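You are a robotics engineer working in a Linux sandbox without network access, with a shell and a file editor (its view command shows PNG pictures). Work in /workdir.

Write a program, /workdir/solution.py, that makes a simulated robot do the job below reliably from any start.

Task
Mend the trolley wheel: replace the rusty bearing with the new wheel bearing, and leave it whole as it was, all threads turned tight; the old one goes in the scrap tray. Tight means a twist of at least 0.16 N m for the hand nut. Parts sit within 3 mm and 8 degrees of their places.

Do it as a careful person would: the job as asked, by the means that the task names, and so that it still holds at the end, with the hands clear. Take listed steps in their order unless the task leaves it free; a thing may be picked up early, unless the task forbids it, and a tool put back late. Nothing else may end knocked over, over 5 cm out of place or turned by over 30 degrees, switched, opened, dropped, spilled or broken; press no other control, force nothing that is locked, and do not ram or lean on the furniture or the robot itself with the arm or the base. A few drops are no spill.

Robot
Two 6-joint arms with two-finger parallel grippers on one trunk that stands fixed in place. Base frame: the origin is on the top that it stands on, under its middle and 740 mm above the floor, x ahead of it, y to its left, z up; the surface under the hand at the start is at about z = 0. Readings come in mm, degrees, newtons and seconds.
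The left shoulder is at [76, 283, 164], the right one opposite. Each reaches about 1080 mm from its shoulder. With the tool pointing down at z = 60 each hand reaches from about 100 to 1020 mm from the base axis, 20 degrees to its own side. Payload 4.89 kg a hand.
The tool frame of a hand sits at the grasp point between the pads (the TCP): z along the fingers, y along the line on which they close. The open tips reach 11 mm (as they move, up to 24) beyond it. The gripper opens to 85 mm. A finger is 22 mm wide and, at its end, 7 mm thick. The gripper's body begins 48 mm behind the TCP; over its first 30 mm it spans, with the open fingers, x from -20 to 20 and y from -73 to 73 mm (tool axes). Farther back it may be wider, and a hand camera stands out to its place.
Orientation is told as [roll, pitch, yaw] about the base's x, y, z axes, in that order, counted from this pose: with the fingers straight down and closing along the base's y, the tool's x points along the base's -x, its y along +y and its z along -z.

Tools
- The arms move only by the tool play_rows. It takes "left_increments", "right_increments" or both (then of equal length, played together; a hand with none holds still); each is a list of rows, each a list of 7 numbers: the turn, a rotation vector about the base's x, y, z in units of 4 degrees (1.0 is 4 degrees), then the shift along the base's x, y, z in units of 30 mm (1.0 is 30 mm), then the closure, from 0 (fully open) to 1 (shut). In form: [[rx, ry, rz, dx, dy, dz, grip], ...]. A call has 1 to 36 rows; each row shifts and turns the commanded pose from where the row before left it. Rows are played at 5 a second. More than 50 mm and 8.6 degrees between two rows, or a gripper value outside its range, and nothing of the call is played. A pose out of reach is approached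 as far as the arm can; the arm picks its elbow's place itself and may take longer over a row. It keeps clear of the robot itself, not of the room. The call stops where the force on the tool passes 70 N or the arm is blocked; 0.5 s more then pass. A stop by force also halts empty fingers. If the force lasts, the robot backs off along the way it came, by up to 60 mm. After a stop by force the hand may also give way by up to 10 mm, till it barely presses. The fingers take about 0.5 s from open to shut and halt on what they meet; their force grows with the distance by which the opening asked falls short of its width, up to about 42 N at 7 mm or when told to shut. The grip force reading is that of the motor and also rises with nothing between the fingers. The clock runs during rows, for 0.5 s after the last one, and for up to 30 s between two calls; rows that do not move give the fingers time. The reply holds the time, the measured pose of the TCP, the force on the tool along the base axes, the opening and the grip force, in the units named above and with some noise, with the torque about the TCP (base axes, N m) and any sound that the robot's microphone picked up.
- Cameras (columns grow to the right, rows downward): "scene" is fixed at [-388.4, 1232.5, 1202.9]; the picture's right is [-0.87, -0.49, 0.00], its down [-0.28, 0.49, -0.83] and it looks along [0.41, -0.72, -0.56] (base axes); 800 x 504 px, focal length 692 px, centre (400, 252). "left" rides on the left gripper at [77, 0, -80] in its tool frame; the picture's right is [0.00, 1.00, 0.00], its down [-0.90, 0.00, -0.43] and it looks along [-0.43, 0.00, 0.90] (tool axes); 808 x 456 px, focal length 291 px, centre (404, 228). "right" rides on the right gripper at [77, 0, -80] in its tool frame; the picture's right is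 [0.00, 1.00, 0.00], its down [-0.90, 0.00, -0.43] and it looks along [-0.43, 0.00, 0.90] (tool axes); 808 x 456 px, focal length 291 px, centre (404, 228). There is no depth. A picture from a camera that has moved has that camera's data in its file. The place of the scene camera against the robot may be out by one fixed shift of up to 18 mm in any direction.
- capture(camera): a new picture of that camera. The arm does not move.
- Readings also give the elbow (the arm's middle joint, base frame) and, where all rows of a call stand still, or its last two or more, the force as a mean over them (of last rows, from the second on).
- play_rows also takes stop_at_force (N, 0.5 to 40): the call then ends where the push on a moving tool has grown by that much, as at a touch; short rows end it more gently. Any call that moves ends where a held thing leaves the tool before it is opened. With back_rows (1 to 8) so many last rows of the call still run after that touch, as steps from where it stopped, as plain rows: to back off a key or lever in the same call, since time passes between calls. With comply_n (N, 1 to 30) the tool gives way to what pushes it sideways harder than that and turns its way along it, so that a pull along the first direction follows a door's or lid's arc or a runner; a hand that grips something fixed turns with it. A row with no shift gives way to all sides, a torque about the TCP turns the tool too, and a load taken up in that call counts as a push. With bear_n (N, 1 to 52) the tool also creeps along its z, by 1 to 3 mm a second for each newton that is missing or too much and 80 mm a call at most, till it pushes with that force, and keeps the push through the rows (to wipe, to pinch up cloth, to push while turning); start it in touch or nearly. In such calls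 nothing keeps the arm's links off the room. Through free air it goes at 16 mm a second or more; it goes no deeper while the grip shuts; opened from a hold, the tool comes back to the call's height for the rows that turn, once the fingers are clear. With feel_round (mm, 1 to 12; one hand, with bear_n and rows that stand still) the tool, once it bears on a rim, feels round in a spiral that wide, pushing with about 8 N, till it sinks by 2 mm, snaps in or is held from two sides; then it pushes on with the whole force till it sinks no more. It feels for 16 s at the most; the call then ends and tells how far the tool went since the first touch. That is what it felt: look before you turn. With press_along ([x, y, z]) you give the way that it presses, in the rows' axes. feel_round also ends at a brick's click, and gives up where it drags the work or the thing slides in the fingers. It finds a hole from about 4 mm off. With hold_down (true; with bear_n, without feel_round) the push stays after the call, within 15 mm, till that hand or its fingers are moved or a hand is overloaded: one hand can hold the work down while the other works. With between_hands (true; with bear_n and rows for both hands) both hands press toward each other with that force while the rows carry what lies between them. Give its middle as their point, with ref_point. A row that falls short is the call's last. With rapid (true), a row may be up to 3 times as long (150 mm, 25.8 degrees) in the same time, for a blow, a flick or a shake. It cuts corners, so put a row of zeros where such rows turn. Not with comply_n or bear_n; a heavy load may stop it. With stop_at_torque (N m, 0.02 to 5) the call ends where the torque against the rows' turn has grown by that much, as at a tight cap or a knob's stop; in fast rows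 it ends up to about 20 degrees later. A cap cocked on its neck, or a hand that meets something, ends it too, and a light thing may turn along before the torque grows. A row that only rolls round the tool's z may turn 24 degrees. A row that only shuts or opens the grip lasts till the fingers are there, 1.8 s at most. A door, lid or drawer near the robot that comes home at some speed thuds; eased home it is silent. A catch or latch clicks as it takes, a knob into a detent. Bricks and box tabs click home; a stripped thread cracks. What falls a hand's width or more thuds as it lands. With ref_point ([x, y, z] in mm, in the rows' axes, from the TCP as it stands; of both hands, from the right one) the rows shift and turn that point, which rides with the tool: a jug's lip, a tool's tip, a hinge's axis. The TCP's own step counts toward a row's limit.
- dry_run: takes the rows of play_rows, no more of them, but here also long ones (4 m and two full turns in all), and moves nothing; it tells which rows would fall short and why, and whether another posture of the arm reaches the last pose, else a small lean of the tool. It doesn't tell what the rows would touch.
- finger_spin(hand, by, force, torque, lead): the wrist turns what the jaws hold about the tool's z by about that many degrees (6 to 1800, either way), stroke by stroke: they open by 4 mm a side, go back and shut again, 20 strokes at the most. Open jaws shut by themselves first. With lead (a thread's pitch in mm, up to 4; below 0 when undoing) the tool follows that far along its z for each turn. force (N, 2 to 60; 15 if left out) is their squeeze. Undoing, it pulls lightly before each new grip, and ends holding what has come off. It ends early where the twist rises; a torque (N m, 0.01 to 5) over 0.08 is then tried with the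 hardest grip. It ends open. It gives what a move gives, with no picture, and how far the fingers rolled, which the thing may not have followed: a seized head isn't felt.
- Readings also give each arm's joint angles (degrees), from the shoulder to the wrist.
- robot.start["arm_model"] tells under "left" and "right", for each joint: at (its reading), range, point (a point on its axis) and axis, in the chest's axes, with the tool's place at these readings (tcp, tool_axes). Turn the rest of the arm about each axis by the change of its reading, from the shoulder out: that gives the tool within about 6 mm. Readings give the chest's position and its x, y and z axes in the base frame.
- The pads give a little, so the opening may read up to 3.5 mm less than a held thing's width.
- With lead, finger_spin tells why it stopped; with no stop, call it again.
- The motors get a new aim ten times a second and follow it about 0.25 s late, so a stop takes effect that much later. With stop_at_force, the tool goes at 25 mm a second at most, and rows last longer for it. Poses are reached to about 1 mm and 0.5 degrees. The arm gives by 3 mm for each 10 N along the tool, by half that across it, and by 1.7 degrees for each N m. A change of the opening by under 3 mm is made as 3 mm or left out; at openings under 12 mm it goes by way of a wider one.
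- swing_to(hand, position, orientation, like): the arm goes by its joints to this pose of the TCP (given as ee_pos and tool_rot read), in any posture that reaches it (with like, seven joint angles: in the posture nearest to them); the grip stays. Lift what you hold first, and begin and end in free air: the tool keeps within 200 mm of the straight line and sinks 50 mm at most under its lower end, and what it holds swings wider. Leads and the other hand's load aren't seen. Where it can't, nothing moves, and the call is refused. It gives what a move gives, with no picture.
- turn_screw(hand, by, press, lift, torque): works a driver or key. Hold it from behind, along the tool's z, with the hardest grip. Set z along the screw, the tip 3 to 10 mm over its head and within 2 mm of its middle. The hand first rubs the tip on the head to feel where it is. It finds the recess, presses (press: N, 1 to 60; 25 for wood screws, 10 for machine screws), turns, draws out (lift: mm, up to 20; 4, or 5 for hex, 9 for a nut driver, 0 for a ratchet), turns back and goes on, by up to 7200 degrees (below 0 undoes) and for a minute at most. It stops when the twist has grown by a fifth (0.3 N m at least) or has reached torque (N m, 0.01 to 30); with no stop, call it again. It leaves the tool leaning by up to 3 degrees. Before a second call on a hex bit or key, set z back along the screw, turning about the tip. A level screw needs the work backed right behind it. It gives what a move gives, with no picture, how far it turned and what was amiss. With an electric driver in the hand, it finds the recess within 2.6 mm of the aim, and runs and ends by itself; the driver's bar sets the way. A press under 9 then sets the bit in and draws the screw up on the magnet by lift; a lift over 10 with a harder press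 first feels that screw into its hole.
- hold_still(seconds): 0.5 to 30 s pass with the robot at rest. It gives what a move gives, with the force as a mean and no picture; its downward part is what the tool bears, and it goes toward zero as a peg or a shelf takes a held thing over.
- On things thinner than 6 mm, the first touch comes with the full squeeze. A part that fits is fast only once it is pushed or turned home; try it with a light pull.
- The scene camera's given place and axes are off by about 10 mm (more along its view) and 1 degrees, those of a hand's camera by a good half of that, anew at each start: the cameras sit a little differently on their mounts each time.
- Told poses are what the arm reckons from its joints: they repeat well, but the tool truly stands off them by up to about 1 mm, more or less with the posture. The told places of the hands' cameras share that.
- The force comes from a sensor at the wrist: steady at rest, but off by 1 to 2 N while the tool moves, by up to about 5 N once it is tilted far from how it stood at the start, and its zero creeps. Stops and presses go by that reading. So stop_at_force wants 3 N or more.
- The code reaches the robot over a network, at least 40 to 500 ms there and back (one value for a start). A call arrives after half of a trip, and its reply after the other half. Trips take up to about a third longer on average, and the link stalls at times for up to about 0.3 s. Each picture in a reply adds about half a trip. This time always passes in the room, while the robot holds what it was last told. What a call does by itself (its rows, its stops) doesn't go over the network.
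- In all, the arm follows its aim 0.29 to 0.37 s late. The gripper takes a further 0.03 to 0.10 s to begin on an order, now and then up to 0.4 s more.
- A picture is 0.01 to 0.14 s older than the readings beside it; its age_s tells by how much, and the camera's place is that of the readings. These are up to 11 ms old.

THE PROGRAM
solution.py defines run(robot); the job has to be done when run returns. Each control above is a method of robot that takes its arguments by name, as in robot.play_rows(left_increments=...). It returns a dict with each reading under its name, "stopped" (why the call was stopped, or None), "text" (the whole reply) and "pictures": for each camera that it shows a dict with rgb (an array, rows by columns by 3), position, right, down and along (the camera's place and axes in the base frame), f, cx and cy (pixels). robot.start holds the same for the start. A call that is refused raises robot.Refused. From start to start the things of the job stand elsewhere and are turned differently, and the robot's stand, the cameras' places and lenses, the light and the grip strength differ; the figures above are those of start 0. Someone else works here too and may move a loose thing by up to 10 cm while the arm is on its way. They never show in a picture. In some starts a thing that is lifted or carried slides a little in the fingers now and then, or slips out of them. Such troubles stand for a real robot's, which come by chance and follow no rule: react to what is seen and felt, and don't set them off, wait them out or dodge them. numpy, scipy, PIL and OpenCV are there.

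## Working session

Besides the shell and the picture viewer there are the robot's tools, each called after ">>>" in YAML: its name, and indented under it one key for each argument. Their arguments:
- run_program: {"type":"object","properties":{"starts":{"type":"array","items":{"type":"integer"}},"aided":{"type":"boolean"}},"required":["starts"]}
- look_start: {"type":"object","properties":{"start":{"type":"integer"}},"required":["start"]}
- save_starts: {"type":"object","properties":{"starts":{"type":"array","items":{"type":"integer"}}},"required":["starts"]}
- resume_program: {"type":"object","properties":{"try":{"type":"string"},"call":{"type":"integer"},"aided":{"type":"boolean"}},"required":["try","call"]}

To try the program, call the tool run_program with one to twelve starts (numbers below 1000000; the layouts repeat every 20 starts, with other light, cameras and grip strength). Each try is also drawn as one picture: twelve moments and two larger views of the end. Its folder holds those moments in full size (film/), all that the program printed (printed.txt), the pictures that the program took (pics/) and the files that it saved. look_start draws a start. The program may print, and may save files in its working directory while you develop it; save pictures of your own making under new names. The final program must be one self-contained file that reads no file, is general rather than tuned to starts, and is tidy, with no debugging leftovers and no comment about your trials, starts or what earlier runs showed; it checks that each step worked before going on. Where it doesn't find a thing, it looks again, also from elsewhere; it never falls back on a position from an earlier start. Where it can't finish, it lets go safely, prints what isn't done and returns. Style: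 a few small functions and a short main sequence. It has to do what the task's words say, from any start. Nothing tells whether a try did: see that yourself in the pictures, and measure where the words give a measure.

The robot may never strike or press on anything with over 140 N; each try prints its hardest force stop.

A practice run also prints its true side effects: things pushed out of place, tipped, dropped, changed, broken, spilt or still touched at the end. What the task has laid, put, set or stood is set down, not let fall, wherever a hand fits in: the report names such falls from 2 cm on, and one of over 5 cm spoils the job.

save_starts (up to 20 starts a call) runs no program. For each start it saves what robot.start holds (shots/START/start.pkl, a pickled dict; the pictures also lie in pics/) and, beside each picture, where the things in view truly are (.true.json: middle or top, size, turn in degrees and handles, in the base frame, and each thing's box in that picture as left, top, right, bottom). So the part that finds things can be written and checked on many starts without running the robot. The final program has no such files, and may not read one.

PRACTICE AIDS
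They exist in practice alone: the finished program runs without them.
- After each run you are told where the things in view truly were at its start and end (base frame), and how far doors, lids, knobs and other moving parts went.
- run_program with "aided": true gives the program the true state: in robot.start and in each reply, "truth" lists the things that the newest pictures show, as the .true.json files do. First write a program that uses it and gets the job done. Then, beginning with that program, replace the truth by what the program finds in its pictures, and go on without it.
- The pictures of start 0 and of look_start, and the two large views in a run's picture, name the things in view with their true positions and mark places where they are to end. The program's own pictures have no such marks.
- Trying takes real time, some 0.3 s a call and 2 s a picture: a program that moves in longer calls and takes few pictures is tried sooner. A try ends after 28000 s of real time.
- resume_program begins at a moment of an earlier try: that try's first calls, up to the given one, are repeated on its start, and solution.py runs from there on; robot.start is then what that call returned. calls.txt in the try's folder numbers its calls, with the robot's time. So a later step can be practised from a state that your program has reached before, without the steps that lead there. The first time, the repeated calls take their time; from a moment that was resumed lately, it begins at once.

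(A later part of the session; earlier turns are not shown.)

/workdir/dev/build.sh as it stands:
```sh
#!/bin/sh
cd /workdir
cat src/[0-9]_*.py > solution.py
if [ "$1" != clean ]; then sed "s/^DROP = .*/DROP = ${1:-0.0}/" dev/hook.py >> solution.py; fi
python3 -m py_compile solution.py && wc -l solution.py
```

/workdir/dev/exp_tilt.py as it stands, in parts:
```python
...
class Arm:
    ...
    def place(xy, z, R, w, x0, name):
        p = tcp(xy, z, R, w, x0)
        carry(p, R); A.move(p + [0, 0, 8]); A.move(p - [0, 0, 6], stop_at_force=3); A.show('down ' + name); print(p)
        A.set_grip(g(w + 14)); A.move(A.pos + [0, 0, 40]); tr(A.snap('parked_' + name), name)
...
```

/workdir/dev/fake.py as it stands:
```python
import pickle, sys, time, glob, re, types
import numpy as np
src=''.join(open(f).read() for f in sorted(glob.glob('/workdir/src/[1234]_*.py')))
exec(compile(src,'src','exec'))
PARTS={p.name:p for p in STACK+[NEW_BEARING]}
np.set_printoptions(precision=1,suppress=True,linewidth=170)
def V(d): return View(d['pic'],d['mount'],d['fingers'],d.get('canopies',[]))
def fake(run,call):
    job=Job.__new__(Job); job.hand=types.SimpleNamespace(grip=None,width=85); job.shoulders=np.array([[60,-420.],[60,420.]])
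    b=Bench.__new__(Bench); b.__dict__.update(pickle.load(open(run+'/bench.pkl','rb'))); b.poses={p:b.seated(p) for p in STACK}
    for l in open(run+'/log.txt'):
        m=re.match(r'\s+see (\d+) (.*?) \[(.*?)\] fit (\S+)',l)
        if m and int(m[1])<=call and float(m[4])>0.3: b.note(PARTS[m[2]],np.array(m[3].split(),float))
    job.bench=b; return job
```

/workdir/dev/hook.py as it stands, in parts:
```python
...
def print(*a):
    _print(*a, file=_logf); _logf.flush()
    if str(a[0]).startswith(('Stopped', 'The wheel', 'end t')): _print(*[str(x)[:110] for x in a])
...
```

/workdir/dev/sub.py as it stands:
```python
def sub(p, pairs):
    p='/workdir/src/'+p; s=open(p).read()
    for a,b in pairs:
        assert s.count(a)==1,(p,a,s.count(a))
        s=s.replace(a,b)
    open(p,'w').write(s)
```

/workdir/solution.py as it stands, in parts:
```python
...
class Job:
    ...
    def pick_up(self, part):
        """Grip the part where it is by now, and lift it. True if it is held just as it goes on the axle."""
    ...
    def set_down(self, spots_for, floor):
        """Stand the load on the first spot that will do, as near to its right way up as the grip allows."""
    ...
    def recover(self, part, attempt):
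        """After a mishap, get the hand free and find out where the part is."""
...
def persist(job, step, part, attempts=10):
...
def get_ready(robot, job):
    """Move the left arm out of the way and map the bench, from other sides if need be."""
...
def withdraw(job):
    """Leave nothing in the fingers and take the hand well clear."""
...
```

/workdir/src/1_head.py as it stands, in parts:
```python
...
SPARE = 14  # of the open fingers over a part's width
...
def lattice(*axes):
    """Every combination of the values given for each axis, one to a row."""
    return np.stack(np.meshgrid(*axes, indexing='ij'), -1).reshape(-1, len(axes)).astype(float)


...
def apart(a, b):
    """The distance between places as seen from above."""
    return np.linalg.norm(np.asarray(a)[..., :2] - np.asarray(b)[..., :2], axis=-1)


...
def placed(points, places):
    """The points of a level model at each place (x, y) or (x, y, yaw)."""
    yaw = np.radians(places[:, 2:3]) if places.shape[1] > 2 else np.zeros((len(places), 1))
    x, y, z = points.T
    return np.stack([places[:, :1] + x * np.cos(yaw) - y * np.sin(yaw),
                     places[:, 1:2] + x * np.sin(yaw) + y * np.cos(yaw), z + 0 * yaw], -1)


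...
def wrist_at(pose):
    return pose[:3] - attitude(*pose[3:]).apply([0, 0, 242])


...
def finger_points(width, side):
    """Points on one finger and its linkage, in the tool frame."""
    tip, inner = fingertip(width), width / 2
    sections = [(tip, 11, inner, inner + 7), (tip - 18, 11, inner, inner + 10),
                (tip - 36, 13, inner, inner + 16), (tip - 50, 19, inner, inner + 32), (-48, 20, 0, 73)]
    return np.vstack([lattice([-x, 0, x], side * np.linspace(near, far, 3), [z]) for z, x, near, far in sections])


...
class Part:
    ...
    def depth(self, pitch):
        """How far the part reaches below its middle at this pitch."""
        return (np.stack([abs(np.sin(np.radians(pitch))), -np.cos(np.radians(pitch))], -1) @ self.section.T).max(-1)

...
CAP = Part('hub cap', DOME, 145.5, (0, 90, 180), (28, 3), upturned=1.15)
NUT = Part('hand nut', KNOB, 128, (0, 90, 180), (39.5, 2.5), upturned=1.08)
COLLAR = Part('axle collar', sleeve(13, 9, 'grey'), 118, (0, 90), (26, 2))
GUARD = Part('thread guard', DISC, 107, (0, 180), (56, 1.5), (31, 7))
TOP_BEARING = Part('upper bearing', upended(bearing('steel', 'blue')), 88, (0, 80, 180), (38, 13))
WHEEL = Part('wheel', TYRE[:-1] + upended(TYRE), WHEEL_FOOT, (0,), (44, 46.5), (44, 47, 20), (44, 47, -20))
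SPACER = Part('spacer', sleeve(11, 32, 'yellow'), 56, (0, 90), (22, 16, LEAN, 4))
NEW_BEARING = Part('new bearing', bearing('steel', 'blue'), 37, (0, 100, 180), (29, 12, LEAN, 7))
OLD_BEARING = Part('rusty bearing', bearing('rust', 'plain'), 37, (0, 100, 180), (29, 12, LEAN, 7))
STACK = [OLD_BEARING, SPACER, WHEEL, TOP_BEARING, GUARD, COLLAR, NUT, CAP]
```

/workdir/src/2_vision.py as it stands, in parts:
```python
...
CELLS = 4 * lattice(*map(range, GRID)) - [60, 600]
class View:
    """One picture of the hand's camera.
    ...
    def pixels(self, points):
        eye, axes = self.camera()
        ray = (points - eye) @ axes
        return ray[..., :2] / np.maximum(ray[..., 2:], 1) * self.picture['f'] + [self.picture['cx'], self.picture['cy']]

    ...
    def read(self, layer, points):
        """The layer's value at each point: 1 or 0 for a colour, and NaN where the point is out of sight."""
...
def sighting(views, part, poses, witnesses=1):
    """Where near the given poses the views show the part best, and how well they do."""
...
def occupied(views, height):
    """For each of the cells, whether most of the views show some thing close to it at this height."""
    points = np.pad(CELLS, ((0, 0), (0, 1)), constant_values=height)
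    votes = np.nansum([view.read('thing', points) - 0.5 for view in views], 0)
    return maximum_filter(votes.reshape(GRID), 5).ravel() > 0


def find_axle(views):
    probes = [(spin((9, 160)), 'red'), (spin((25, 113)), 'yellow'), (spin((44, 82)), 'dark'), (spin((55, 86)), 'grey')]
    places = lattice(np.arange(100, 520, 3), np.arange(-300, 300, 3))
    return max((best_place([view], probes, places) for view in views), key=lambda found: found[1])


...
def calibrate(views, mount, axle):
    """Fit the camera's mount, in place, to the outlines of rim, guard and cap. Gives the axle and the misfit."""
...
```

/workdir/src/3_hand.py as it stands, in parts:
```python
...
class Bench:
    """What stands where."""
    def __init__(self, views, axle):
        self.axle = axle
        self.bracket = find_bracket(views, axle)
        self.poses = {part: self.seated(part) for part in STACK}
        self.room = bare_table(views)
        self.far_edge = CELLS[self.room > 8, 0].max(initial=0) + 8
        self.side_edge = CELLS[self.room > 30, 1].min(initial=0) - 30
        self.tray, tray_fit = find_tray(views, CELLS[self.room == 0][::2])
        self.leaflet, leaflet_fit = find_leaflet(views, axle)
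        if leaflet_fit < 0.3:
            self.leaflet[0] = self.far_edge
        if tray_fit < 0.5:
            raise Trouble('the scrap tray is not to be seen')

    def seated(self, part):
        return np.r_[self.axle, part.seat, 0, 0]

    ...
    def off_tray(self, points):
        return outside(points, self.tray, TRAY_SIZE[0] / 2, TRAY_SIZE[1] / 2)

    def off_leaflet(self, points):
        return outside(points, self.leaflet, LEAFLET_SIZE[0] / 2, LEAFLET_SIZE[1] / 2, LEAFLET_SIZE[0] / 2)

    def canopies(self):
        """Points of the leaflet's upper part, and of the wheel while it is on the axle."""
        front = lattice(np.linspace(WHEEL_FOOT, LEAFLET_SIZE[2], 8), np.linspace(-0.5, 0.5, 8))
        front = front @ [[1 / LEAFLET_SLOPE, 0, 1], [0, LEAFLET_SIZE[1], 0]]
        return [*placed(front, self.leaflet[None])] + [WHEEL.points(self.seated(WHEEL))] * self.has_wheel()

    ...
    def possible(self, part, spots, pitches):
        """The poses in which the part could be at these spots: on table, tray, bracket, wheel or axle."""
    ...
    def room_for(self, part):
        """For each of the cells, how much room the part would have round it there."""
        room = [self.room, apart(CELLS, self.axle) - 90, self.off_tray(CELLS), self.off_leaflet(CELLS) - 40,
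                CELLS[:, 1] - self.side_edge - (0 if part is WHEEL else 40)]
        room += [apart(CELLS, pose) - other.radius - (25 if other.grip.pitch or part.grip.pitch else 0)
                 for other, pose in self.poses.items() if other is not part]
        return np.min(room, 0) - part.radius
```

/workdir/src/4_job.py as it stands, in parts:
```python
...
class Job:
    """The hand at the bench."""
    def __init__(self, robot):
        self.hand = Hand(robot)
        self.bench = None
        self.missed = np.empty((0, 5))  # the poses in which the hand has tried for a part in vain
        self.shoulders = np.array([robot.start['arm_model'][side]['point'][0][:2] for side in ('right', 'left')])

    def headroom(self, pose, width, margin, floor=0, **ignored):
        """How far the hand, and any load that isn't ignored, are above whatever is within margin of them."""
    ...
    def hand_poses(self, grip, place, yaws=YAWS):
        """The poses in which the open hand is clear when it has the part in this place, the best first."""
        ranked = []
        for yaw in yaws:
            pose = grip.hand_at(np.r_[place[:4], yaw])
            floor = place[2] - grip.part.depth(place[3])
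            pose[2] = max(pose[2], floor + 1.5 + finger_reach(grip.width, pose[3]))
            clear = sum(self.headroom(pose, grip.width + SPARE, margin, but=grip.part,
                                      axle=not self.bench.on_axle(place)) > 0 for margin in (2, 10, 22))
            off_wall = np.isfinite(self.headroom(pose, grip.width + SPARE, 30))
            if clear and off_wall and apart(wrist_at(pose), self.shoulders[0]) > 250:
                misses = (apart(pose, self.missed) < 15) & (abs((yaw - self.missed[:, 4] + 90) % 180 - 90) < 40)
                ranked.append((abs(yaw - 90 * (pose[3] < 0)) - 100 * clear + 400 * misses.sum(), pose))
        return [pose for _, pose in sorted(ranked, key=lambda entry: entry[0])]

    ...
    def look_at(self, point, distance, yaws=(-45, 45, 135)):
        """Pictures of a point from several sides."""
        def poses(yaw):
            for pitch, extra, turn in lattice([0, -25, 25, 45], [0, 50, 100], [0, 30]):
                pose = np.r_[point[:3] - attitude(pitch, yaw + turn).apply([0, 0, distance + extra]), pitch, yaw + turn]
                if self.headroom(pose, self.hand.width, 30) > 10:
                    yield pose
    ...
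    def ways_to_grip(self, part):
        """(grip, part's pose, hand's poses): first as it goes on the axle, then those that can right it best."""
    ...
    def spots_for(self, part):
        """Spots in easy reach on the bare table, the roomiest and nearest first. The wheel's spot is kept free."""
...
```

```bash
cd /workdir && cat > dev/benches.py <<'E'
exec(open('/workdir/dev/fake.py').read())
import json,os
from PIL import Image
def load(p,mount,width=85,canopies=[]):
    j=json.load(open(p[:-3]+'json')); pic={k:np.array(v) if isinstance(v,list) else v for k,v in j.items()}; pic['rgb']=np.array(Image.open(p).convert('RGB'))
    C=np.array([pic['right'],pic['down'],pic['along']]).T; T=np.array([[0,1,0],[-.9,0,-.43],[-.43,0,.9]]).T
    R=Rotation.from_matrix(C@np.linalg.inv(T)); tcp=pic['position']-R.apply([77,0,-80])
    return View(pic,mount,[R.apply(finger_points(width,s))+tcp for s in(-1,1)],canopies)
def pics(d): return sorted(glob.glob(d+'/pics/*_right.png'),key=lambda p:int(os.path.basename(p).split('_')[0]))[1:]
if __name__=='__main__':
    out={}
    for d in sorted(glob.glob('/workdir/runs/03[56]_start*')):
        mount=np.zeros(6); vs=[load(p,mount) for p in pics(d)[:10]]
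        axle,fit=find_axle(vs[:4]); axle,mis=calibrate(vs[4:],mount,axle); b=Bench(vs,axle)
        v=[load(p,mount) for p in pics(d)[10:13]]
        pose,fit=sighting(v,NEW_BEARING,b.possible(NEW_BEARING,CELLS[occupied(v,17)&occupied(vs,17)],(0,)),2)
        s=int(d.split('start')[1]); out[s%20]=(b.__dict__|{'poses':None},pose,mount)
        print(s,axle,'%.2f'%mis,b.tray,b.leaflet,b.far_edge,b.side_edge,pose[:2],'%.2f'%fit,flush=True)
    pickle.dump(out,open('/workdir/data/benches.pkl','wb'))
E
time python3 dev/benches.py
```

```text
200 [252.9  80.7] 0.29 [ 280.3 -177.    26.2] [397.9  30.7   2. ] 632.0 -518.0 [108.4  21.1] 0.66
201 [353.3  80.6] 0.29 [ 261.  -102.    36.7] [470.8  -9.4   6. ] 732.0 -574.0 [390.3 -49.9] 0.63
202 [205.   32.4] 0.36 [ 162.3 -266.2  132.4] [365.  132.4  -2. ] 584.0 -582.0 [244.7 -83.2] 0.65
203 [254.8  82.8] 0.25 [278.6 -88.5  38. ] [424.8 102.8   2. ] 632.0 -518.0 [  28.6 -129.4] 0.67
204 [204.7  80.6] 0.35 [ 157.4 -149.3   78.2] [364.7  50.6   2. ] 584.0 -578.0 [115.  -28.6] 0.64
205 [303.9  83.3] 0.39 [ 453. -127.    0.] [453.9 153.3   0. ] 684.0 -518.0 [ 185.7 -178.2] 0.60
206 [254.7 -17. ] 0.35 [ 365.9 -297.7   94.7] [364.7  53.   -6. ] 632.0 -602.0 [  51.8 -161.8] 0.68
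207 [252.6  80.6] 0.30 [ 250.1 -190.5   84.7] [390.1 110.6  -6. ] 628.0 -522.0 [ 16.9 -92.5] 0.68
208 [353.2  83.3] 0.32 [ 208.5 -194.2    1.6] [493.2  13.3  -4. ] 732.0 -562.0 [433.5 -48.4] 0.63
209 [353.9  82.3] 0.30 [ 426.1 -223.5   95.6] [501.4  82.3   1. ] 732.0 -550.0 [290.3 -69.2] 0.64
210 [252.7  81.2] 0.36 [ 196.9 -173.8  102.9] [382.7  51.2  -1. ] 632.0 -574.0 [339.7 114.4] 0.59
211 [352.9  30.5] 0.33 [ 510.8 -161.9   83.6] [500.4 140.5   2. ] 732.0 -602.0 [ 171.9 -122.3] 0.64
212 [252.9 -18.7] 0.39 [ 282.8 -268.2   86.7] [377.9  61.3  -8. ] 632.0 -602.0 [136.4  -2.8] 0.65
213 [255.2  83.5] 0.47 [ 275.4 -273.8    8. ] [395.2  33.5  -2. ] 632.0 -518.0 [221.8 -70.1] 0.59
214 [255.6  80.6] 0.42 [ 206.8 -114.5   94. ] [393.1 150.6   2. ] 728.0 -586.0 [  69.7 -114.3] 0.65
215 [254.2  33.4] 0.26 [ 144.8 -106.2   24.8] [344.2 153.4   2. ] 632.0 -574.0 [ 170.2 -231. ] 0.68
216 [304.9 -18.3] 0.35 [ 451.6 -258.3   64.8] [444.9  71.7   4. ] 688.0 -602.0 [ 199.8 -224.6] 0.61
217 [253.7  81.2] 0.37 [312.8 -65.1  13.8] [408.7 151.2  -2. ] 632.0 -566.0 [ 192.2 -184.1] 0.58
218 [352.4 -18.8] 0.34 [ 411.5 -294.1   65. ] [487.4  51.2  10. ] 732.0 -602.0 [ 297.2 -266.8] 0.62
219 [252.3  81.1] 0.37 [ 199.9 -223.3  103.6] [389.8  31.1   0. ] 628.0 -522.0 [264.2 -93.2] 0.66
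real	0m58.184s
user	1m11.174s
sys	0m0.324s
```

```bash
cd /workdir && cat > dev/parks.py <<'E'
exec(open('/workdir/dev/fake.py').read())
B=pickle.load(open('/workdir/data/benches.pkl','rb'))
def mk(k):
    job=Job.__new__(Job); job.hand=types.SimpleNamespace(grip=None,width=85); job.shoulders=np.array([[60,-420.],[60,420.]]); job.missed=np.empty((0,5))
    job.shoulders=np.array([pickle.load(open('/workdir/shots/0/start.pkl','rb'))['arm_model'][s]['point'][0][:2] for s in('right','left')])
    b=Bench.__new__(Bench); b.__dict__.update(B[k][0]); b.poses={p:b.seated(p) for p in STACK}; b.poses[NEW_BEARING]=B[k][1]; job.bench=b; return job
if __name__=='__main__':
  ims=[]
  for k in sorted(B):
    job=mk(k); b=job.bench; out=[]
    im=np.full((340,440,3),255,np.uint8); P=lambda p:(int(220-(p[1]+80)*0.4),int(320-p[0]*0.4))
    for c in CELLS[b.room>0]: cv2.circle(im,P(c),1,(200,230,200),-1)
    for place,box in((b.tray,lattice([-65,65],[-50,50],[0])),(b.leaflet,lattice([0,193],[-210,210],[0]))):
        cv2.polylines(im,[np.array([P(p) for p in placed(box,place[None])[0][[0,1,3,2]]])],True,(0,0,200))
    cv2.circle(im,P(b.axle),25,(0,0,0)); cv2.circle(im,P(B[k][1]),8,(200,0,0),-1); cv2.line(im,P((b.far_edge,600)),P((b.far_edge,-700)),(0,0,0))
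    for s in job.shoulders: cv2.circle(im,P(s),30,(99,99,99),-1)
    for part in STACK[:0:-1]:
        del b.poses[part]; spot=next(job.spots_for(part)); b.poses[part]=np.r_[spot,part.height/2,0,0]
        w,e=b.far_edge-spot[0],spot[1]-b.side_edge
        if min(w,e)<150: out.append('%s w%d e%d'%(part.name.split()[-1],w,e))
        cv2.circle(im,P(spot),int(part.radius*.4),(0,120,255),2); cv2.putText(im,part.name.split()[-1][:3],P(spot),0,.45,(0,0,0))
    cv2.putText(im,str(k),(4,18),0,.6,(0,0,0),2); ims.append(im); print(k,out,flush=True)
  cv2.imwrite('/workdir/data/parks.png',np.vstack([np.hstack(ims[k:k+4]) for k in range(0,20,4)]))
E
ls shots | head -3; time python3 dev/parks.py
```

```text
0
1
10
0 ['guard w80 e118']
1 ['spacer w220 e142']
2 ['guard w148 e210', 'bearing w148 e110']
3 ['nut w192 e122', 'guard w88 e294', 'bearing w120 e174']
4 ['collar w144 e138']
5 []
6 ['collar w148 e326']
7 ['guard w188 e126']
8 []
9 []
10 ['guard w148 e134']
11 []
12 []
13 []
14 ['guard w288 e146']
15 ['guard w192 e142', 'bearing w124 e414']
16 []
17 ['guard w192 e142', 'bearing w124 e394']
18 []
19 []
real	0m40.758s
user	0m40.619s
sys	0m0.332s
```

View /workdir/data/parks.png

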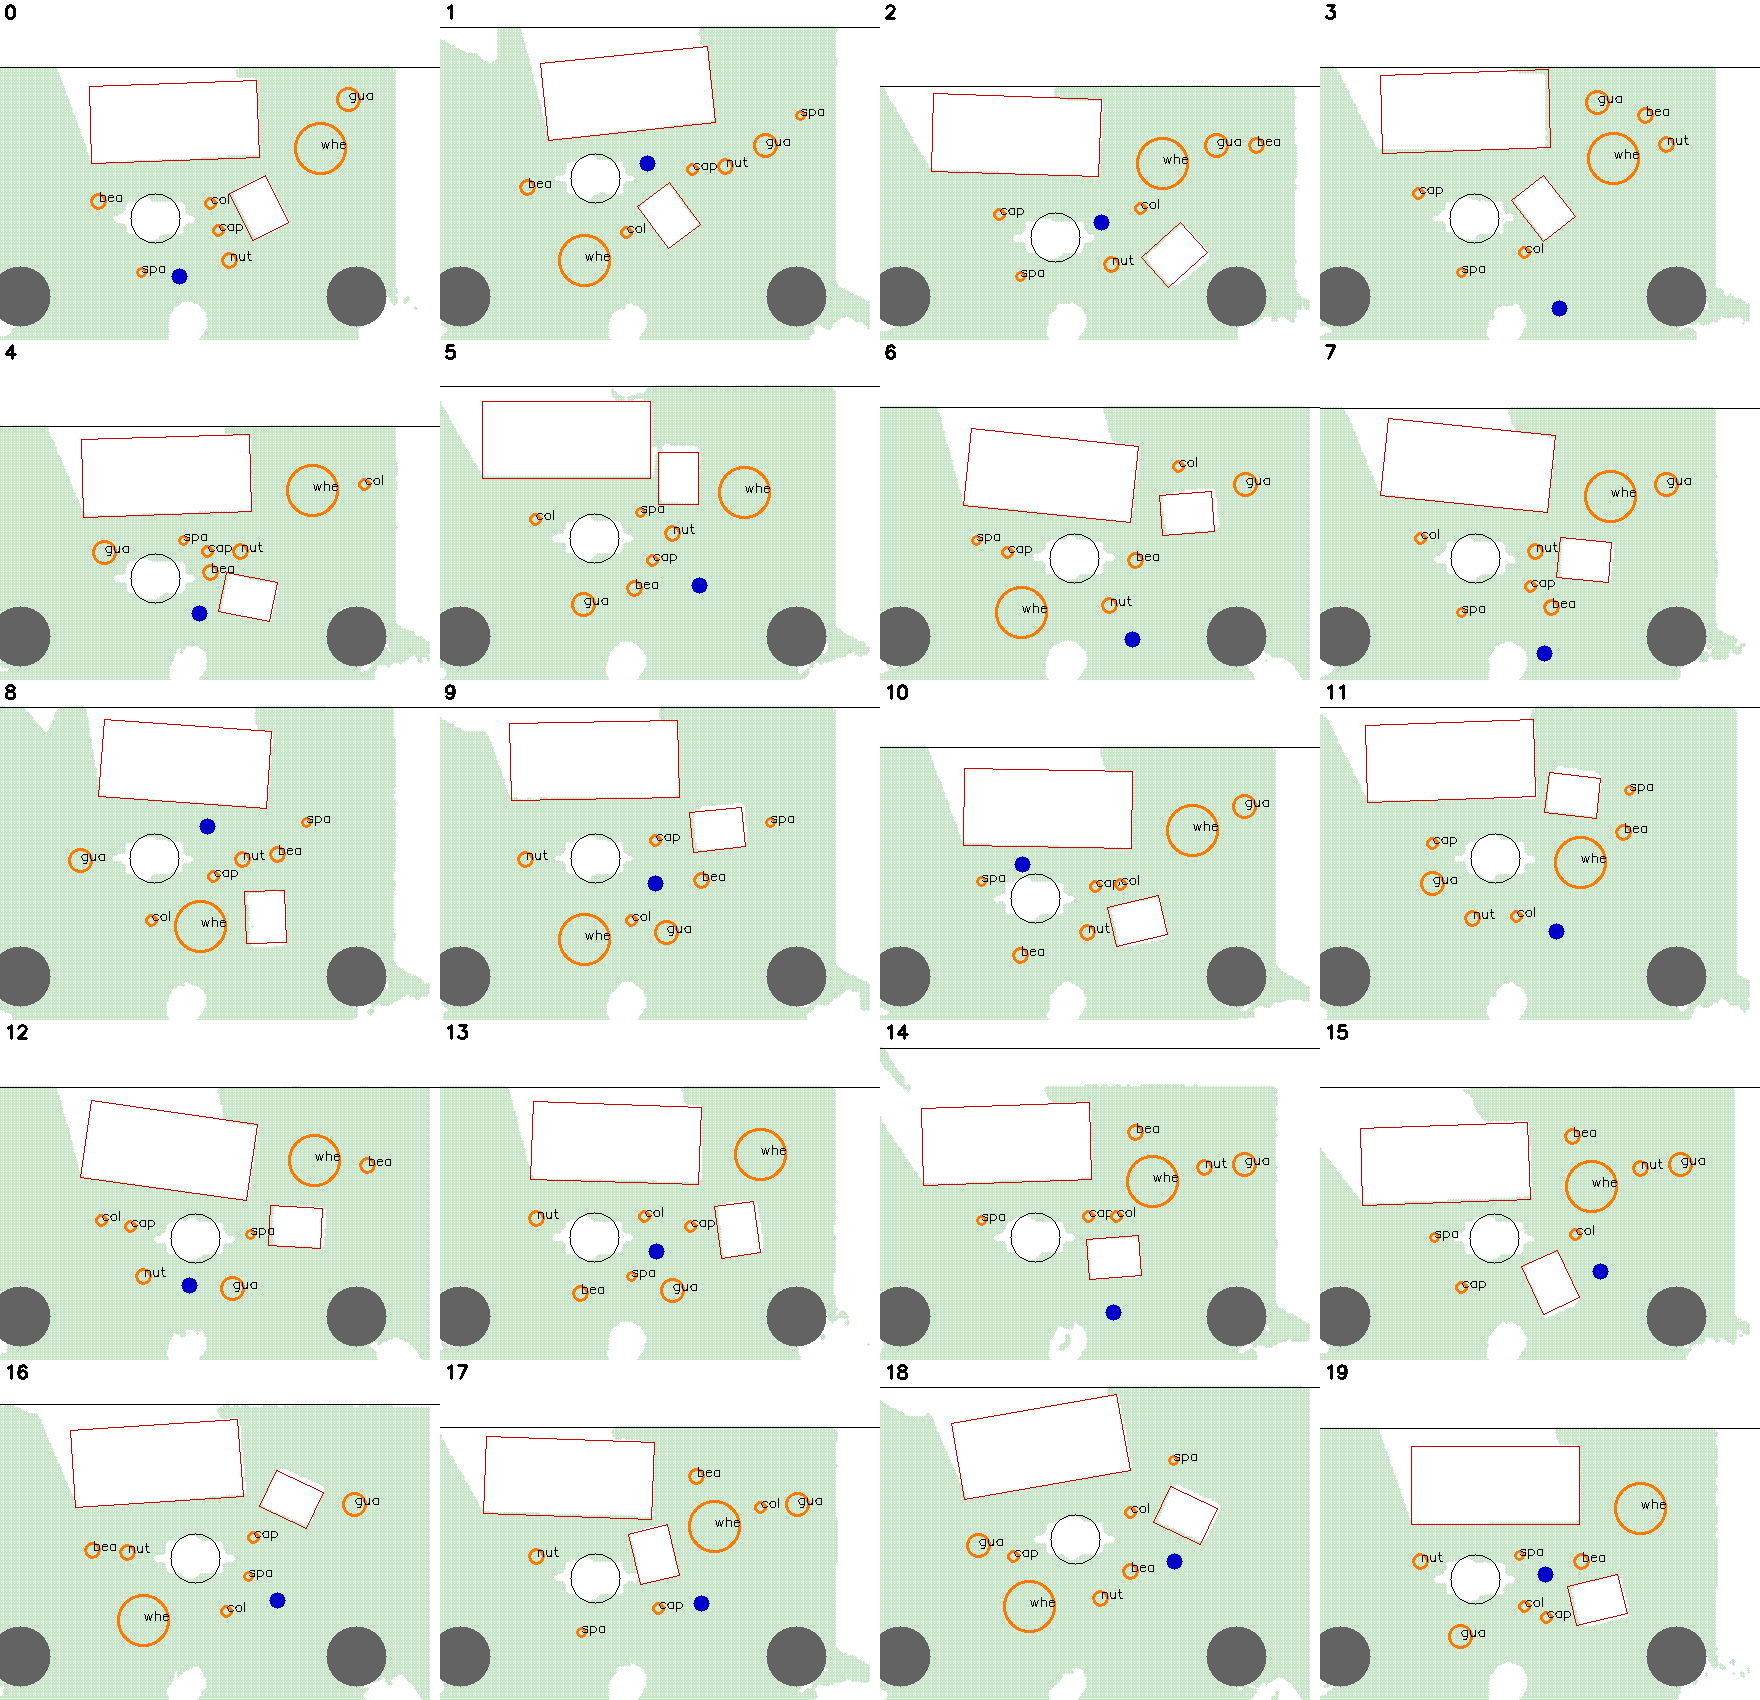

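```bash
cd /workdir && cat > dev/t210.py <<'E'
exec(open('/workdir/dev/parks.py').read().split("if __name__")[0])
exec(open('/workdir/dev/benches.py').read().split("if __name__")[0].split('\n',1)[1])
job=mk(10); b=job.bench; mount=B[10][2]
for part,xy in ((GUARD,(108,121)),(COLLAR,(292,-127)),(NUT,(168,-47)),(CAP,(284,-63)),(WHEEL,(428,-325)),(TOP_BEARING,(460,-452)),(OLD_BEARING,(198,-176))): b.poses[part]=np.r_[xy,part.height/2,0,0]
b.poses[NEW_BEARING]=b.seated(NEW_BEARING); del b.poses[SPACER]
ps=[p for p in pics('/workdir/runs/036_start210') if 367<int(os.path.basename(p).split('_')[0])<389]
views=[load(p,mount,36,b.canopies()) for p in ps]; part=SPACER
taken = np.any([occupied(views, 2 * part.depth(pitch) - 2) for pitch in part.rests], 0)
taken |= apart(CELLS, b.axle) < WHEEL.radius
right, left = apart(CELLS, job.shoulders[:, None])
poses=b.possible(part,CELLS[taken&(right > 200) & (left > 110) & (apart(CELLS, [0, 0]) > 65)],part.rests); print(len(poses),b.far_edge, apart(poses,[619,-262]).min())
t=np.array([[619,-262,16,0,0.]])
for v in views: print([ '%.2f'%f(v,part,t,2)[0] for f in (halo_match,face_match,line_match)], v.pixels(t[:,:3]))
for w in (2,2,1,1,1,1):
    g,f=sighting(views,part,poses,w); print(w,g,f); poses = poses[np.linalg.norm((poses - g)[:, :3], axis=1) > 25]
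print(sighting(views,part,t,2))
E
python3 dev/t210.py
```

```text
76608 632.0 2.23606797749979
['1.00', '0.87', '0.78'] [[396.5 231.9]]
['1.00', '0.00', '0.00'] [[199.5 379.6]]
['1.00', '0.00', '0.00'] [[  90.2 -921. ]]
['1.00', '0.72', '0.83'] [[414.  267.1]]
['1.00', '0.38', '0.13'] [[414.3 400.8]]
['1.00', '0.00', '0.00'] [[253.7 429.3]]
['1.00', '0.00', '0.00'] [[210.  266.4]]
2 [ 616.5 -261.8   16.     0.    -6.5] 0.6937664592968485
2 [270.9  94.1  17.   90.  260.7] 0.4198185102606047
1 [233.1  89.3  17.   90.  296.9] 0.4411439956628638
1 [128.9 108.7  16.    0.    3.4] 0.36997745496271717
1 [260.6  61.9  22.    0.   -8.9] 0.3466882872336575
1 [112.5 102.5  11.   90.    2.2] 0.3429193715687549
(array([ 616.9, -262. ,   16. ,    0. ,    6.4]), np.float64(0.6775658645494669))
```

```bash
cd /workdir && cat > dev/t210b.py <<'E'
exec(open('/workdir/dev/t210.py').read().split("ps=[p for")[0])
job.hand.width=36
job.views_from=lambda choices:[list(c)[:2] for c in choices]
for x in (616.5,600,580): 
    print(x,job.look_at(np.array([x,-262,16,0,0.]),100))
    b.poses[SPACER]=np.array([x,-262,16,0,0.]); print([(g.pitch,len(p)) for g,s,p in job.ways_to_grip(SPACER)])
E
python3 dev/t210b.py
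```

```text
616.5 [[], [], []]
[(-33, 0), (np.float64(0.0), 0), (np.float64(-33.0), 0), (np.float64(20.0), 0), (np.float64(-20.0), 0), (np.float64(40.0), 0), (np.float64(-40.0), 0), (np.float64(57.0), 0), (np.float64(65.0), 0)]
600 [[], [array([ 540.2, -321.8,  197.3,  -25. ,   45. ])], []]
[(-33, 0), (np.float64(0.0), 0), (np.float64(-33.0), 0), (np.float64(20.0), 0), (np.float64(-20.0), 0), (np.float64(40.0), 0), (np.float64(-40.0), 0), (np.float64(57.0), 0), (np.float64(65.0), 0)]
580 [[], [array([ 550.1, -291.9,  106.6,  -25. ,   45. ]), array([ 535.2, -306.8,  151.9,  -25. ,   45. ])], []]
[(-33, 3), (np.float64(0.0), 0), (np.float64(-33.0), 1), (np.float64(20.0), 0), (np.float64(-20.0), 3), (np.float64(40.0), 3), (np.float64(-40.0), 0), (np.float64(57.0), 0), (np.float64(65.0), 0)]
```

```bash
cd /workdir && python3 - <<'E'
exec(open('dev/sub.py').read())
sub('3_hand.py',[
("""        self.far_edge = CELLS[self.room > 8, 0].max(initial=0) + 8
""","""        self.far_edge = CELLS[self.room > 30, 0].max(initial=0) + 28
"""),
("""        room = [self.room, apart(CELLS, self.axle) - 90, self.off_tray(CELLS), self.off_leaflet(CELLS) - 40,
                CELLS[:, 1] - self.side_edge - (0 if part is WHEEL else 40)]
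""","""        inland = np.minimum(self.far_edge - CELLS[:, 0] - 20, CELLS[:, 1] - self.side_edge)
        room = [self.room, apart(CELLS, self.axle) - 90, self.off_tray(CELLS), self.off_leaflet(CELLS) - 40,
                inland - (0 if part is WHEEL else 60)]
""")])
sub('4_job.py',[
("""            off_wall = np.isfinite(self.headroom(pose, grip.width + SPARE, 30))
            if clear and off_wall and apart(wrist_at(pose), self.shoulders[0]) > 250:
""","""            if clear and apart(wrist_at(pose), self.shoulders[0]) > 250:
                clear += 2 * np.isfinite(self.headroom(pose, grip.width + SPARE, 30))  # well off the wall
"""),
("lattice([0, -25, 25, 45], [0, 50, 100], [0, 30])","lattice([0, -25, 25, 45, -45], [0, 50, 100], [0, 30, -30])")])
E
cat dev/flip.py; python3 dev/t210b.py; python3 dev/benches.py | awk '{print $1,$(NF-4),$(NF-3),$(NF-2)}' | tr '\n' ';'; python3 dev/parks.py
```

```text
def _flip_run(robot):
    job = Job(robot); get_ready(robot, job)
    try:
        for part in (CAP, NUT, COLLAR, GUARD):
            persist(job, take_off, part)
        for part in (GUARD, NUT, CAP):
            for n in range(4):
                if part in job.bench.poses and job.bench.poses[part][3] == 180: break
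                print('== FLIP', part.name)
                lean = part.lean; part.lean = lambda pitch: lean(pitch + 180)
                try:
                    ways = job.ways_to_grip
                    job.ways_to_grip = lambda p: (w for w in ways(p) if w[0] is not p.grip)
                    job.pick_up(part); job.park()
                except Trouble as e:
                    print('flip trouble', e)
                    with suppress(Trouble): job.recover(part, 1)
                finally: del part.lean; del job.ways_to_grip
            print('== FLIPPED', part.name, job.bench.poses.get(part))
            if part not in job.bench.poses: job.recover(part, 2)
        for part in (GUARD, COLLAR, NUT, CAP):
            persist(job, refit, part)
        print('The wheel is whole.')
    except Trouble as e: print('Stopped', e)
    withdraw(job)
_run = _flip_run
616.5 [[], [array([ 575.7, -272.9,  106.6,  -25. ,   15. ]), array([ 555.3, -278.4,  151.9,  -25. ,   15. ])], []]
[(-33, 1), (np.float64(0.0), 0), (np.float64(-33.0), 0), (np.float64(20.0), 0), (np.float64(-20.0), 1), (np.float64(40.0), 0), (np.float64(-40.0), 1), (np.float64(57.0), 0), (np.float64(65.0), 0)]
600 [[], [array([ 559.2, -272.9,  106.6,  -25. ,   15. ]), array([ 538.8, -278.4,  151.9,  -25. ,   15. ])], []]
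[(-33, 4), (np.float64(0.0), 0), (np.float64(-33.0), 1), (np.float64(20.0), 0), (np.float64(-20.0), 3), (np.float64(40.0), 5), (np.float64(-40.0), 0), (np.float64(57.0), 2), (np.float64(65.0), 0)]
580 [[], [array([ 550.1, -291.9,  106.6,  -25. ,   45. ]), array([ 539.2, -272.9,  106.6,  -25. ,   15. ])], []]
[(-33, 5), (np.float64(0.0), 1), (np.float64(-33.0), 1), (np.float64(20.0), 0), (np.float64(-20.0), 5), (np.float64(40.0), 7), (np.float64(-40.0), 0), (np.float64(57.0), 0), (np.float64(65.0), 0)]
200 628.0 -518.0 [108.4;201 732.0 -574.0 [390.3;202 584.0 -582.0 [244.7;203 -518.0 [ 28.6;204 584.0 -578.0 [115.;205 -518.0 [ 185.7;206 -602.0 [ 51.8;207 -522.0 [ 16.9;208 732.0 -562.0 [433.5;209 732.0 -550.0 [290.3;210 632.0 -574.0 [339.7;211 -602.0 [ 171.9;212 632.0 -602.0 [136.4;213 632.0 -518.0 [221.8;214 -586.0 [ 69.7;215 [ 170.2 -231.;216 -602.0 [ 199.8;217 -566.0 [ 192.2;218 -602.0 [ 297.2;219 628.0 -522.0 [264.2;0 []
1 ['spacer w220 e142']
2 []
3 ['nut w176 e130']
4 ['collar w144 e138']
5 []
6 ['collar w148 e326']
7 ['guard w160 e138']
8 []
9 []
10 ['bearing w192 e130']
11 []
12 []
13 []
14 ['guard w196 e146']
15 ['guard w192 e142']
16 []
17 ['guard w192 e142', 'spacer w128 e414']
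18 []
19 []
```

```bash
cd /workdir && python3 - <<'E'
import pickle
B=pickle.load(open('data/benches.pkl','rb')); print([int(B[k][0]['far_edge']) for k in sorted(B)])
E
cat > dev/wall.py <<'E'

def _wall_run(robot):
    job = Job(robot); get_ready(robot, job); b = job.bench
    dice = np.random.default_rng(int(b.tray[0] * 10))
    order = STACK[:1:-1] + [SPACER]
    try:
        for part in order:
            persist(job, take_off, part)
        chosen = [SPACER, [CAP, NUT][dice.integers(2)], [COLLAR, GUARD, TOP_BEARING][dice.integers(3)]]
        for part, y in zip(chosen, (-280, -370, -450)):
            print('== WALL', part.name)
            ways = job.ways_to_grip
            job.ways_to_grip = lambda p: (w for w in ways(p) if w[0].pitch in (-33, -40))
            try:
                job.pick_up(part)
                job.hand.grip.righting = lambda: [job.hand.grip.pitch]
                g = job.hand.grip
                job.set_down(lambda _: [np.array([b.far_edge - part.radius - d, y]) for d in (3, 6, 10, 16, 24)], 0)
                del g.righting
            except Trouble as e:
                print('wall trouble', e)
            finally: del job.ways_to_grip
            print('== PLACED', part.name, b.poses.get(part), b.far_edge)
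            job.recover(part, 1)
        for part in order[::-1]:
            persist(job, refit, part)
        print('The wheel is whole.')
    except Trouble as e: print('Stopped', e)
    withdraw(job)
_run = _wall_run
E
dev/build.sh 0.0 && cat dev/wall.py >> solution.py
```

```text
[628, 732, 584, 632, 584, 684, 632, 628, 732, 732, 632, 732, 632, 632, 636, 632, 684, 632, 732, 628]
1182 solution.py
```

>>> run_program:
  starts: [62,69,73,74]
  aided: true

```text
start 62: the program ran to its end; ended at 1191 s after 726 calls; force stops 0; side effects: none; picture: runs/038_start62/film.png
truly, at the start (base frame, mm): wheel bearing middle [243.0, -84.0, 10.0], turned 74.0 degrees; thread guard middle [204.0, 32.0, 113.0], turned -90.0 degrees; spoked wheel middle [204.0, 32.0, 72.0], turned -90.0 degrees; hand nut middle [204.0, 32.0, 135.0], turned -90.0 degrees; hub cap middle [204.0, 32.0, 156.0], turned -90.0 degrees; leaflet middle [459.0, 124.0, 133.0], turned -93.0 degrees; light switch rocker middle [586.0, 550.0, 453.0], turned to 7.0 degrees (shut -7.0, open 7.0)
truly, at the end (base frame, mm): 
truly, parts that move: light switch rocker turns from -7 (shut) to 7 (open) degrees: 7 at the start, 7 to 7 on the way, 7 at the end
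Stopped the spacer is out of reach
end t 1190.6 calls 726 test drops 0 cpu 60

start 69: the program ran to its end; ended at 1436 s after 647 calls; force stops 0; side effects: none; picture: runs/038_start69/film.png
truly, at the start (base frame, mm): wheel bearing middle [290.0, -70.0, 10.0], turned 148.0 degrees; thread guard middle [354.0, 82.0, 32.0], turned -90.0 degrees; thread guard middle [354.0, 82.0, 113.0], turned -90.0 degrees; spoked wheel middle [354.0, 82.0, 72.0], turned -90.0 degrees; axle collar middle [354.0, 82.0, 123.0], turned -90.0 degrees; hand nut middle [354.0, 82.0, 135.0], turned -90.0 degrees; hub cap middle [354.0, 82.0, 156.0], turned -90.0 degrees; scrap tray top [427.0, -229.0, 4.0], turned -84.0 degrees; leaflet middle [600.0, 82.0, 133.0], turned -89.0 degrees; scrap tray middle [427.0, -229.0, 15.0], turned -84.0 degrees
truly, at the end (base frame, mm): wheel bearing middle [290.0, -70.0, 10.0], turned 148.0 degrees; thread guard middle [354.0, 82.0, 32.0], turned -90.0 degrees; thread guard middle [354.0, 83.0, 113.0], turned -90.0 degrees; spoked wheel middle [354.0, 82.0, 72.0], turned -89.0 degrees; axle collar middle [354.0, 82.0, 123.0], turned -90.0 degrees; hand nut middle [354.0, 82.0, 135.0], turned -156.0 degrees; hub cap middle [354.0, 82.0, 156.0], turned -48.0 degrees; scrap tray top [427.0, -229.0, 4.0], turned -84.0 degrees; leaflet middle [600.0, 82.0, 133.0], turned -89.0 degrees; scrap tray middle [427.0, -229.0, 15.0], turned -84.0 degrees
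The wheel is whole.
end t 1436.3 calls 647 test drops 0 cpu 43

start 73: the program ran to its end; ended at 3117 s after 1625 calls; force stops 0; side effects: none; picture: runs/038_start73/film.png
truly, at the start (base frame, mm): wheel bearing middle [221.0, -72.0, 10.0], turned -79.0 degrees; thread guard middle [254.0, 82.0, 113.0], turned -90.0 degrees; spoked wheel middle [254.0, 82.0, 72.0], turned -90.0 degrees; hand nut middle [254.0, 82.0, 135.0], turned -90.0 degrees; hub cap middle [254.0, 82.0, 156.0], turned -90.0 degrees; scrap tray top [275.0, -279.0, 4.0], turned -173.0 degrees; leaflet middle [493.0, 22.0, 133.0], turned -91.0 degrees
truly, at the end (base frame, mm): wheel bearing middle [257.0, -86.0, 10.0], turned 169.0 degrees; thread guard middle [254.0, 82.0, 113.0], turned -90.0 degrees; spoked wheel middle [254.0, 81.0, 72.0], turned -90.0 degrees; axle collar middle [628.0, -449.0, 13.0], turned 91.0 degrees; hand nut middle [600.0, -368.0, 8.0], turned 135.0 degrees; hub cap middle [285.0, -160.0, 10.0], turned -90.0 degrees; scrap tray top [275.0, -279.0, 4.0], turned -173.0 degrees; leaflet middle [493.0, 22.0, 133.0], turned -91.0 degrees; scrap tray middle [275.0, -279.0, 15.0], turned -173.0 degrees
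Stopped the axle collar is out of reach
end t 3116.4 calls 1625 test drops 0 cpu 158

start 74: the program ran to its end; ended at 1117 s after 675 calls; force stops 0; side effects: none; picture: runs/038_start74/film.png
truly, at the start (base frame, mm): wheel bearing middle [68.0, -113.0, 10.0], turned 27.0 degrees; thread guard middle [254.0, 82.0, 113.0], turned -90.0 degrees; spoked wheel middle [254.0, 82.0, 72.0], turned -90.0 degrees; hand nut middle [254.0, 82.0, 135.0], turned -90.0 degrees; hub cap middle [254.0, 82.0, 156.0], turned -90.0 degrees; scrap tray top [205.0, -115.0, 4.0], turned 93.0 degrees; leaflet middle [489.0, 151.0, 133.0], turned -87.0 degrees
truly, at the end (base frame, mm): wheel bearing middle [68.0, -113.0, 10.0], turned 27.0 degrees; wheel bearing middle [296.0, 224.0, 10.0], turned -60.0 degrees; thread guard middle [254.0, 82.0, 32.0], turned -90.0 degrees; thread guard middle [601.0, -450.0, 6.0], turned -180.0 degrees; spacer tube middle [620.0, -280.0, 16.0], turned -179.0 degrees; spoked wheel middle [404.0, -208.0, 27.0], turned -90.0 degrees; axle collar middle [309.0, -120.0, 5.0], turned -90.0 degrees; hand nut middle [429.0, -336.0, 8.0], turned -158.0 degrees; hub cap middle [616.0, -370.0, 10.0], turned -135.0 degrees; rusty bearing middle [254.0, 82.0, 47.0], turned -90.0 degrees; scrap tray top [205.0, -115.0, 4.0], turned 93.0 degrees
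Stopped the spacer is out of reach
end t 1117.4 calls 675 test drops 0 cpu 57
```

```bash
cd /workdir; for s in 62 69 73 74; do echo "--- $s"; grep -n "WALL\|PLACED\|wall trouble" runs/038_start$s/log.txt | cut -c1-140; done; python3 dev/sum.py 038 | cut -c1-150 | uniq | head -120
```

```text
--- 62
84:== WALL spacer
95:== PLACED spacer [ 571.  -280.1   16.     0.   -15.2] 584.0
103:== WALL hand nut
124:== PLACED hand nut [ 561.  -370.6    7.5    0.   -20.6] 584.0
133:== WALL thread guard
144:== PLACED thread guard [ 555.4 -450.2    5.5    0.     5.8] 584.0
--- 69
84:== WALL spacer
95:== PLACED spacer [ 718.  -279.7   16.     0.     8.2] 732.0
103:== WALL hub cap
122:== PLACED hub cap [ 716.3 -370.1   10.2    0.    -9.6] 732.0
130:== WALL thread guard
143:== PLACED thread guard [ 701.2 -450.4    5.5    0.    11.8] 732.0
--- 73
84:== WALL spacer
95:== PLACED spacer [ 618.1 -279.7   16.     0.    15.9] 632.0
103:== WALL hand nut
114:== PLACED hand nut [ 599.6 -368.9    7.5    0.    -6.3] 632.0
123:== WALL axle collar
134:== PLACED axle collar [ 616.6 -450.7    4.5    0.   -11.8] 632.0
--- 74
84:== WALL spacer
95:== PLACED spacer [ 619.6 -279.6   16.     0.     7.4] 632.0
103:== WALL hub cap
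114:== PLACED hub cap [ 615.5 -369.8   10.2    0.    14.3] 632.0
122:== WALL thread guard
133:== PLACED thread guard [ 601.6 -450.3    5.5    0.    13.4] 632.0
--- 038_start62
      found 236 spacer [ 571.2 -279.9 16. 0. -29.5] fit 0.69 v3 0.4s
      found 263 hand nut [ 227.5 -137.8 7.5 0. -2.6] fit 0.61 v3 0.5s | hand nut err [-0.5 0.2 -0.5] tilt 0
      found 333 hand nut [ 562.1 -370.4 7.5 0. -3.4] fit 0.43 v3 0.5s
      found 392 thread guard [ 554. -450.3 5.5 0. 5.3] fit 0.66 v3 0.5s
   !! approach: the spacer is out of reach 392
      found 427 spacer [ 571.3 -279.5 16. 0. 8.2] fit 0.69 v3 0.4s
   !! approach: the spacer is out of reach 427
      found 465 spacer [ 570.8 -279.9 16. 0. -38.8] fit 0.70 v3 0.3s
   !! approach: the spacer is out of reach 465
      found 503 spacer [ 570.9 -279.9 16. 0. 0.8] fit 0.71 v3 0.3s
   !! approach: the spacer is out of reach 503
      found 542 spacer [ 570.5 -279.9 16. 0. -4.5] fit 0.70 v3 0.4s
   !! approach: the spacer is out of reach 542
      found 578 spacer [ 571.6 -279.7 16. 0. -5.4] fit 0.71 v3 0.3s
   !! approach: the spacer is out of reach 578
      found 616 spacer [ 572.1 -280.4 16. 0. -10. ] fit 0.70 v3 0.3s
   !! approach: the spacer is out of reach 616
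      found 651 spacer [ 571.5 -280.2 16. 0. -2.6] fit 0.70 v3 0.4s
   !! approach: the spacer is out of reach 651
      found 686 spacer [ 571.4 -280.2 16. 0. -8.3] fit 0.69 v3 0.4s
   !! approach: the spacer is out of reach 686
      found 722 spacer [ 571. -280.1 16. 0. -5.5] fit 0.71 v3 0.4s
   !! approach: the spacer is out of reach 722
   Stopped the spacer is out of reach
--- 038_start69
      found 237 spacer [ 718.3 -279.8 16. 0. 0.1] fit 0.78 v3 0.3s | spacer tube err [-1.7 0.2 0. ] tilt 0
      found 265 hub cap [469.5 -92.3 10.2 0. 4.9] fit 0.72 v3 0.4s | hub cap err [-0.5 -0.3 0.2] tilt 0
      found 321 hub cap [ 716.7 -370.4 10.2 0. 7.9] fit 0.78 v3 0.4s | hub cap err [-0.3 -0.4 0.2] tilt 0
      found 380 thread guard [ 700.5 -450.3 5.5 0. -1.8] fit 0.73 v3 0.4s | thread guard err [-0.5 -0.3 -0.5] tilt 0
   !! approach: the spacer is out of reach 380
      found 415 spacer [ 718.2 -279.9 16. 0. -3. ] fit 0.77 v3 0.3s | spacer tube err [-1.8 0.1 0. ] tilt 0
   !! approach: the spacer is out of reach 415
      found 451 spacer [ 718. -279.8 16. 0. 0.2] fit 0.76 v3 0.4s | spacer tube err [-2. 0.2 0. ] tilt 0
   The wheel is whole.
--- 038_start73
      found 232 spacer [0. 0. 0. 0. 0.] fit 0.00 v1 0.0s | thread guard err [-108. -121. -6.] tilt 0
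      found 289 hand nut [ 600.1 -368.6 7.5 0. 3.4] fit 0.56 v3 0.4s | hand nut err [ 0.1 -0.6 -0.5] tilt 0
      found 396 axle collar [ 522. -339.5 13. 90. 347.9] fit 0.37 v3 0.2s | spoked wheel err [ 58. -3.5 -14. ] tilt 0
   !! approach: the spacer is out of reach 396
      found 427 spacer [0. 0. 0. 0. 0.] fit 0.00 v1 0.0s | thread guard err [-108. -121. -6.] tilt 0
      found 525 axle collar [ 616.1 -450.9 4.5 0. 35.2] fit 0.58 v3 0.3s | axle collar err [-0.9 -0.9 -0.5] tilt 0
   !! move: the axle collar is not in the fingers 537
      found 600 axle collar [237.1 -73.3 13. 90. 177.9] fit 0.28 v3 0.3s | wheel bearing err [16.1 -1.3 3. ] tilt 0
   !! approach: the axle collar is out of reach 759
      found 718 axle collar [216.9 -83.7 13. 90. 215.8] fit 0.30 v3 0.3s | wheel bearing err [ -4.1 -11.7 3. ] tilt 0
      found 823 axle collar [ 241.7 -230.4 13. 90. 273.7] fit 0.18 v3 0.2s | scrap tray err [-33.3 48.6 -2. ] tilt 0
   !! approach: the axle collar is out of reach 833
      found 898 axle collar [222.9 18.2 19. 90. 87.1] fit 0.20 v3 0.3s | spoked wheel err [-31.1 -62.8 -53. ] tilt 0
   !! approach: the axle collar is out of reach 907
      found 943 axle collar [217.3 -56.3 13. 90. 283. ] fit 0.25 v3 0.3s | wheel bearing err [-3.7 15.7 3. ] tilt 0
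   !! approach: the axle collar is out of reach 981
      found 1016 axle collar [ 242.1 -236. 17. 90. 96.6] fit 0.18 v3 0.2s | scrap tray err [-32.9 43. 2. ] tilt 0
   !! approach: the axle collar is out of reach 1044
      found 1117 axle collar [206.7 -67.9 13. 90. 337.1] fit 0.24 v3 0.3s | wheel bearing err [-14.3 4.1 3. ] tilt 0
   !! approach: the axle collar is out of reach 1117
      found 1180 axle collar [224.3 -88.4 13. 90. 278.7] fit 0.27 v3 0.3s | wheel bearing err [ 3.3 -16.4 3. ] tilt 0
   !! approach: the axle collar is out of reach 1189
      found 1235 axle collar [223.7 -89.4 13. 90. 270.9] fit 0.28 v3 0.3s | wheel bearing err [ 2.7 -17.4 3. ] tilt 0
      found 1353 axle collar [215.1 -85.5 13. 90. 59.8] fit 0.27 v3 0.2s | wheel bearing err [ -5.9 -13.5 3. ] tilt 0
   !! move: the axle collar is not in the fingers 1469
      found 1505 axle collar [253.7 -84.6 13. 90. 267.8] fit 0.32 v3 0.3s | wheel bearing err [-3.3 1.4 3. ] tilt 180
   !! approach: the axle collar is out of reach 1621
   Stopped the axle collar is out of reach
--- 038_start74
      found 238 spacer [ 618.7 -279.9 16. 0. -35.2] fit 0.71 v3 0.3s | spacer tube err [-1.3 0.1 0. ] tilt 0
      found 291 hub cap [ 615.2 -370. 10.2 0. -2.7] fit 0.79 v3 0.3s | hub cap err [-0.8 -0. 0.2] tilt 0
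      found 349 thread guard [ 600.2 -450. 5.5 0. -7.7] fit 0.67 v3 0.5s | thread guard err [-0.8 0. -0.5] tilt 0
   !! approach: the spacer is out of reach 349
      found 385 spacer [ 619.1 -279.2 16. 0. -5.2] fit 0.74 v3 0.3s | spacer tube err [-0.9 0.8 0. ] tilt 0
   !! approach: the spacer is out of reach 385
      found 420 spacer [ 619. -279.9 16. 0. -0. ] fit 0.73 v3 0.3s | spacer tube err [-1. 0.1 0. ] tilt 0
   !! approach: the spacer is out of reach 420
      found 455 spacer [ 618.7 -280. 16. 0. 2.3] fit 0.74 v3 0.4s | spacer tube err [-1.3 -0. 0. ] tilt 0
   !! approach: the spacer is out of reach 455
      found 490 spacer [ 619.2 -280. 16. 0. -1.3] fit 0.73 v3 0.3s | spacer tube err [-0.8 -0. 0. ] tilt 0
   !! approach: the spacer is out of reach 490
      found 526 spacer [ 618.6 -279.8 16. 0. -11.6] fit 0.74 v3 0.4s | spacer tube err [-1.4 0.2 0. ] tilt 0
   !! approach: the spacer is out of reach 526
      found 562 spacer [ 618.9 -279.6 16. 0. -0.4] fit 0.71 v3 0.3s | spacer tube err [-1.1 0.4 0. ] tilt 0
   !! approach: the spacer is out of reach 562
      found 599 spacer [ 618.3 -280. 16. 0. -2.5] fit 0.75 v3 0.3s | spacer tube err [-1.7 0. 0. ] tilt 0
   !! approach: the spacer is out of reach 599
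      found 635 spacer [ 619. -279.9 16. 0. -34.7] fit 0.74 v3 0.4s | spacer tube err [-1. 0.1 0. ] tilt 0
   !! approach: the spacer is out of reach 635
      found 671 spacer [ 618.4 -279.7 16. 0. -2.4] fit 0.71 v3 0.3s | spacer tube err [-1.6 0.3 0. ] tilt 0
   !! approach: the spacer is out of reach 671
   Stopped the spacer is out of reach
```

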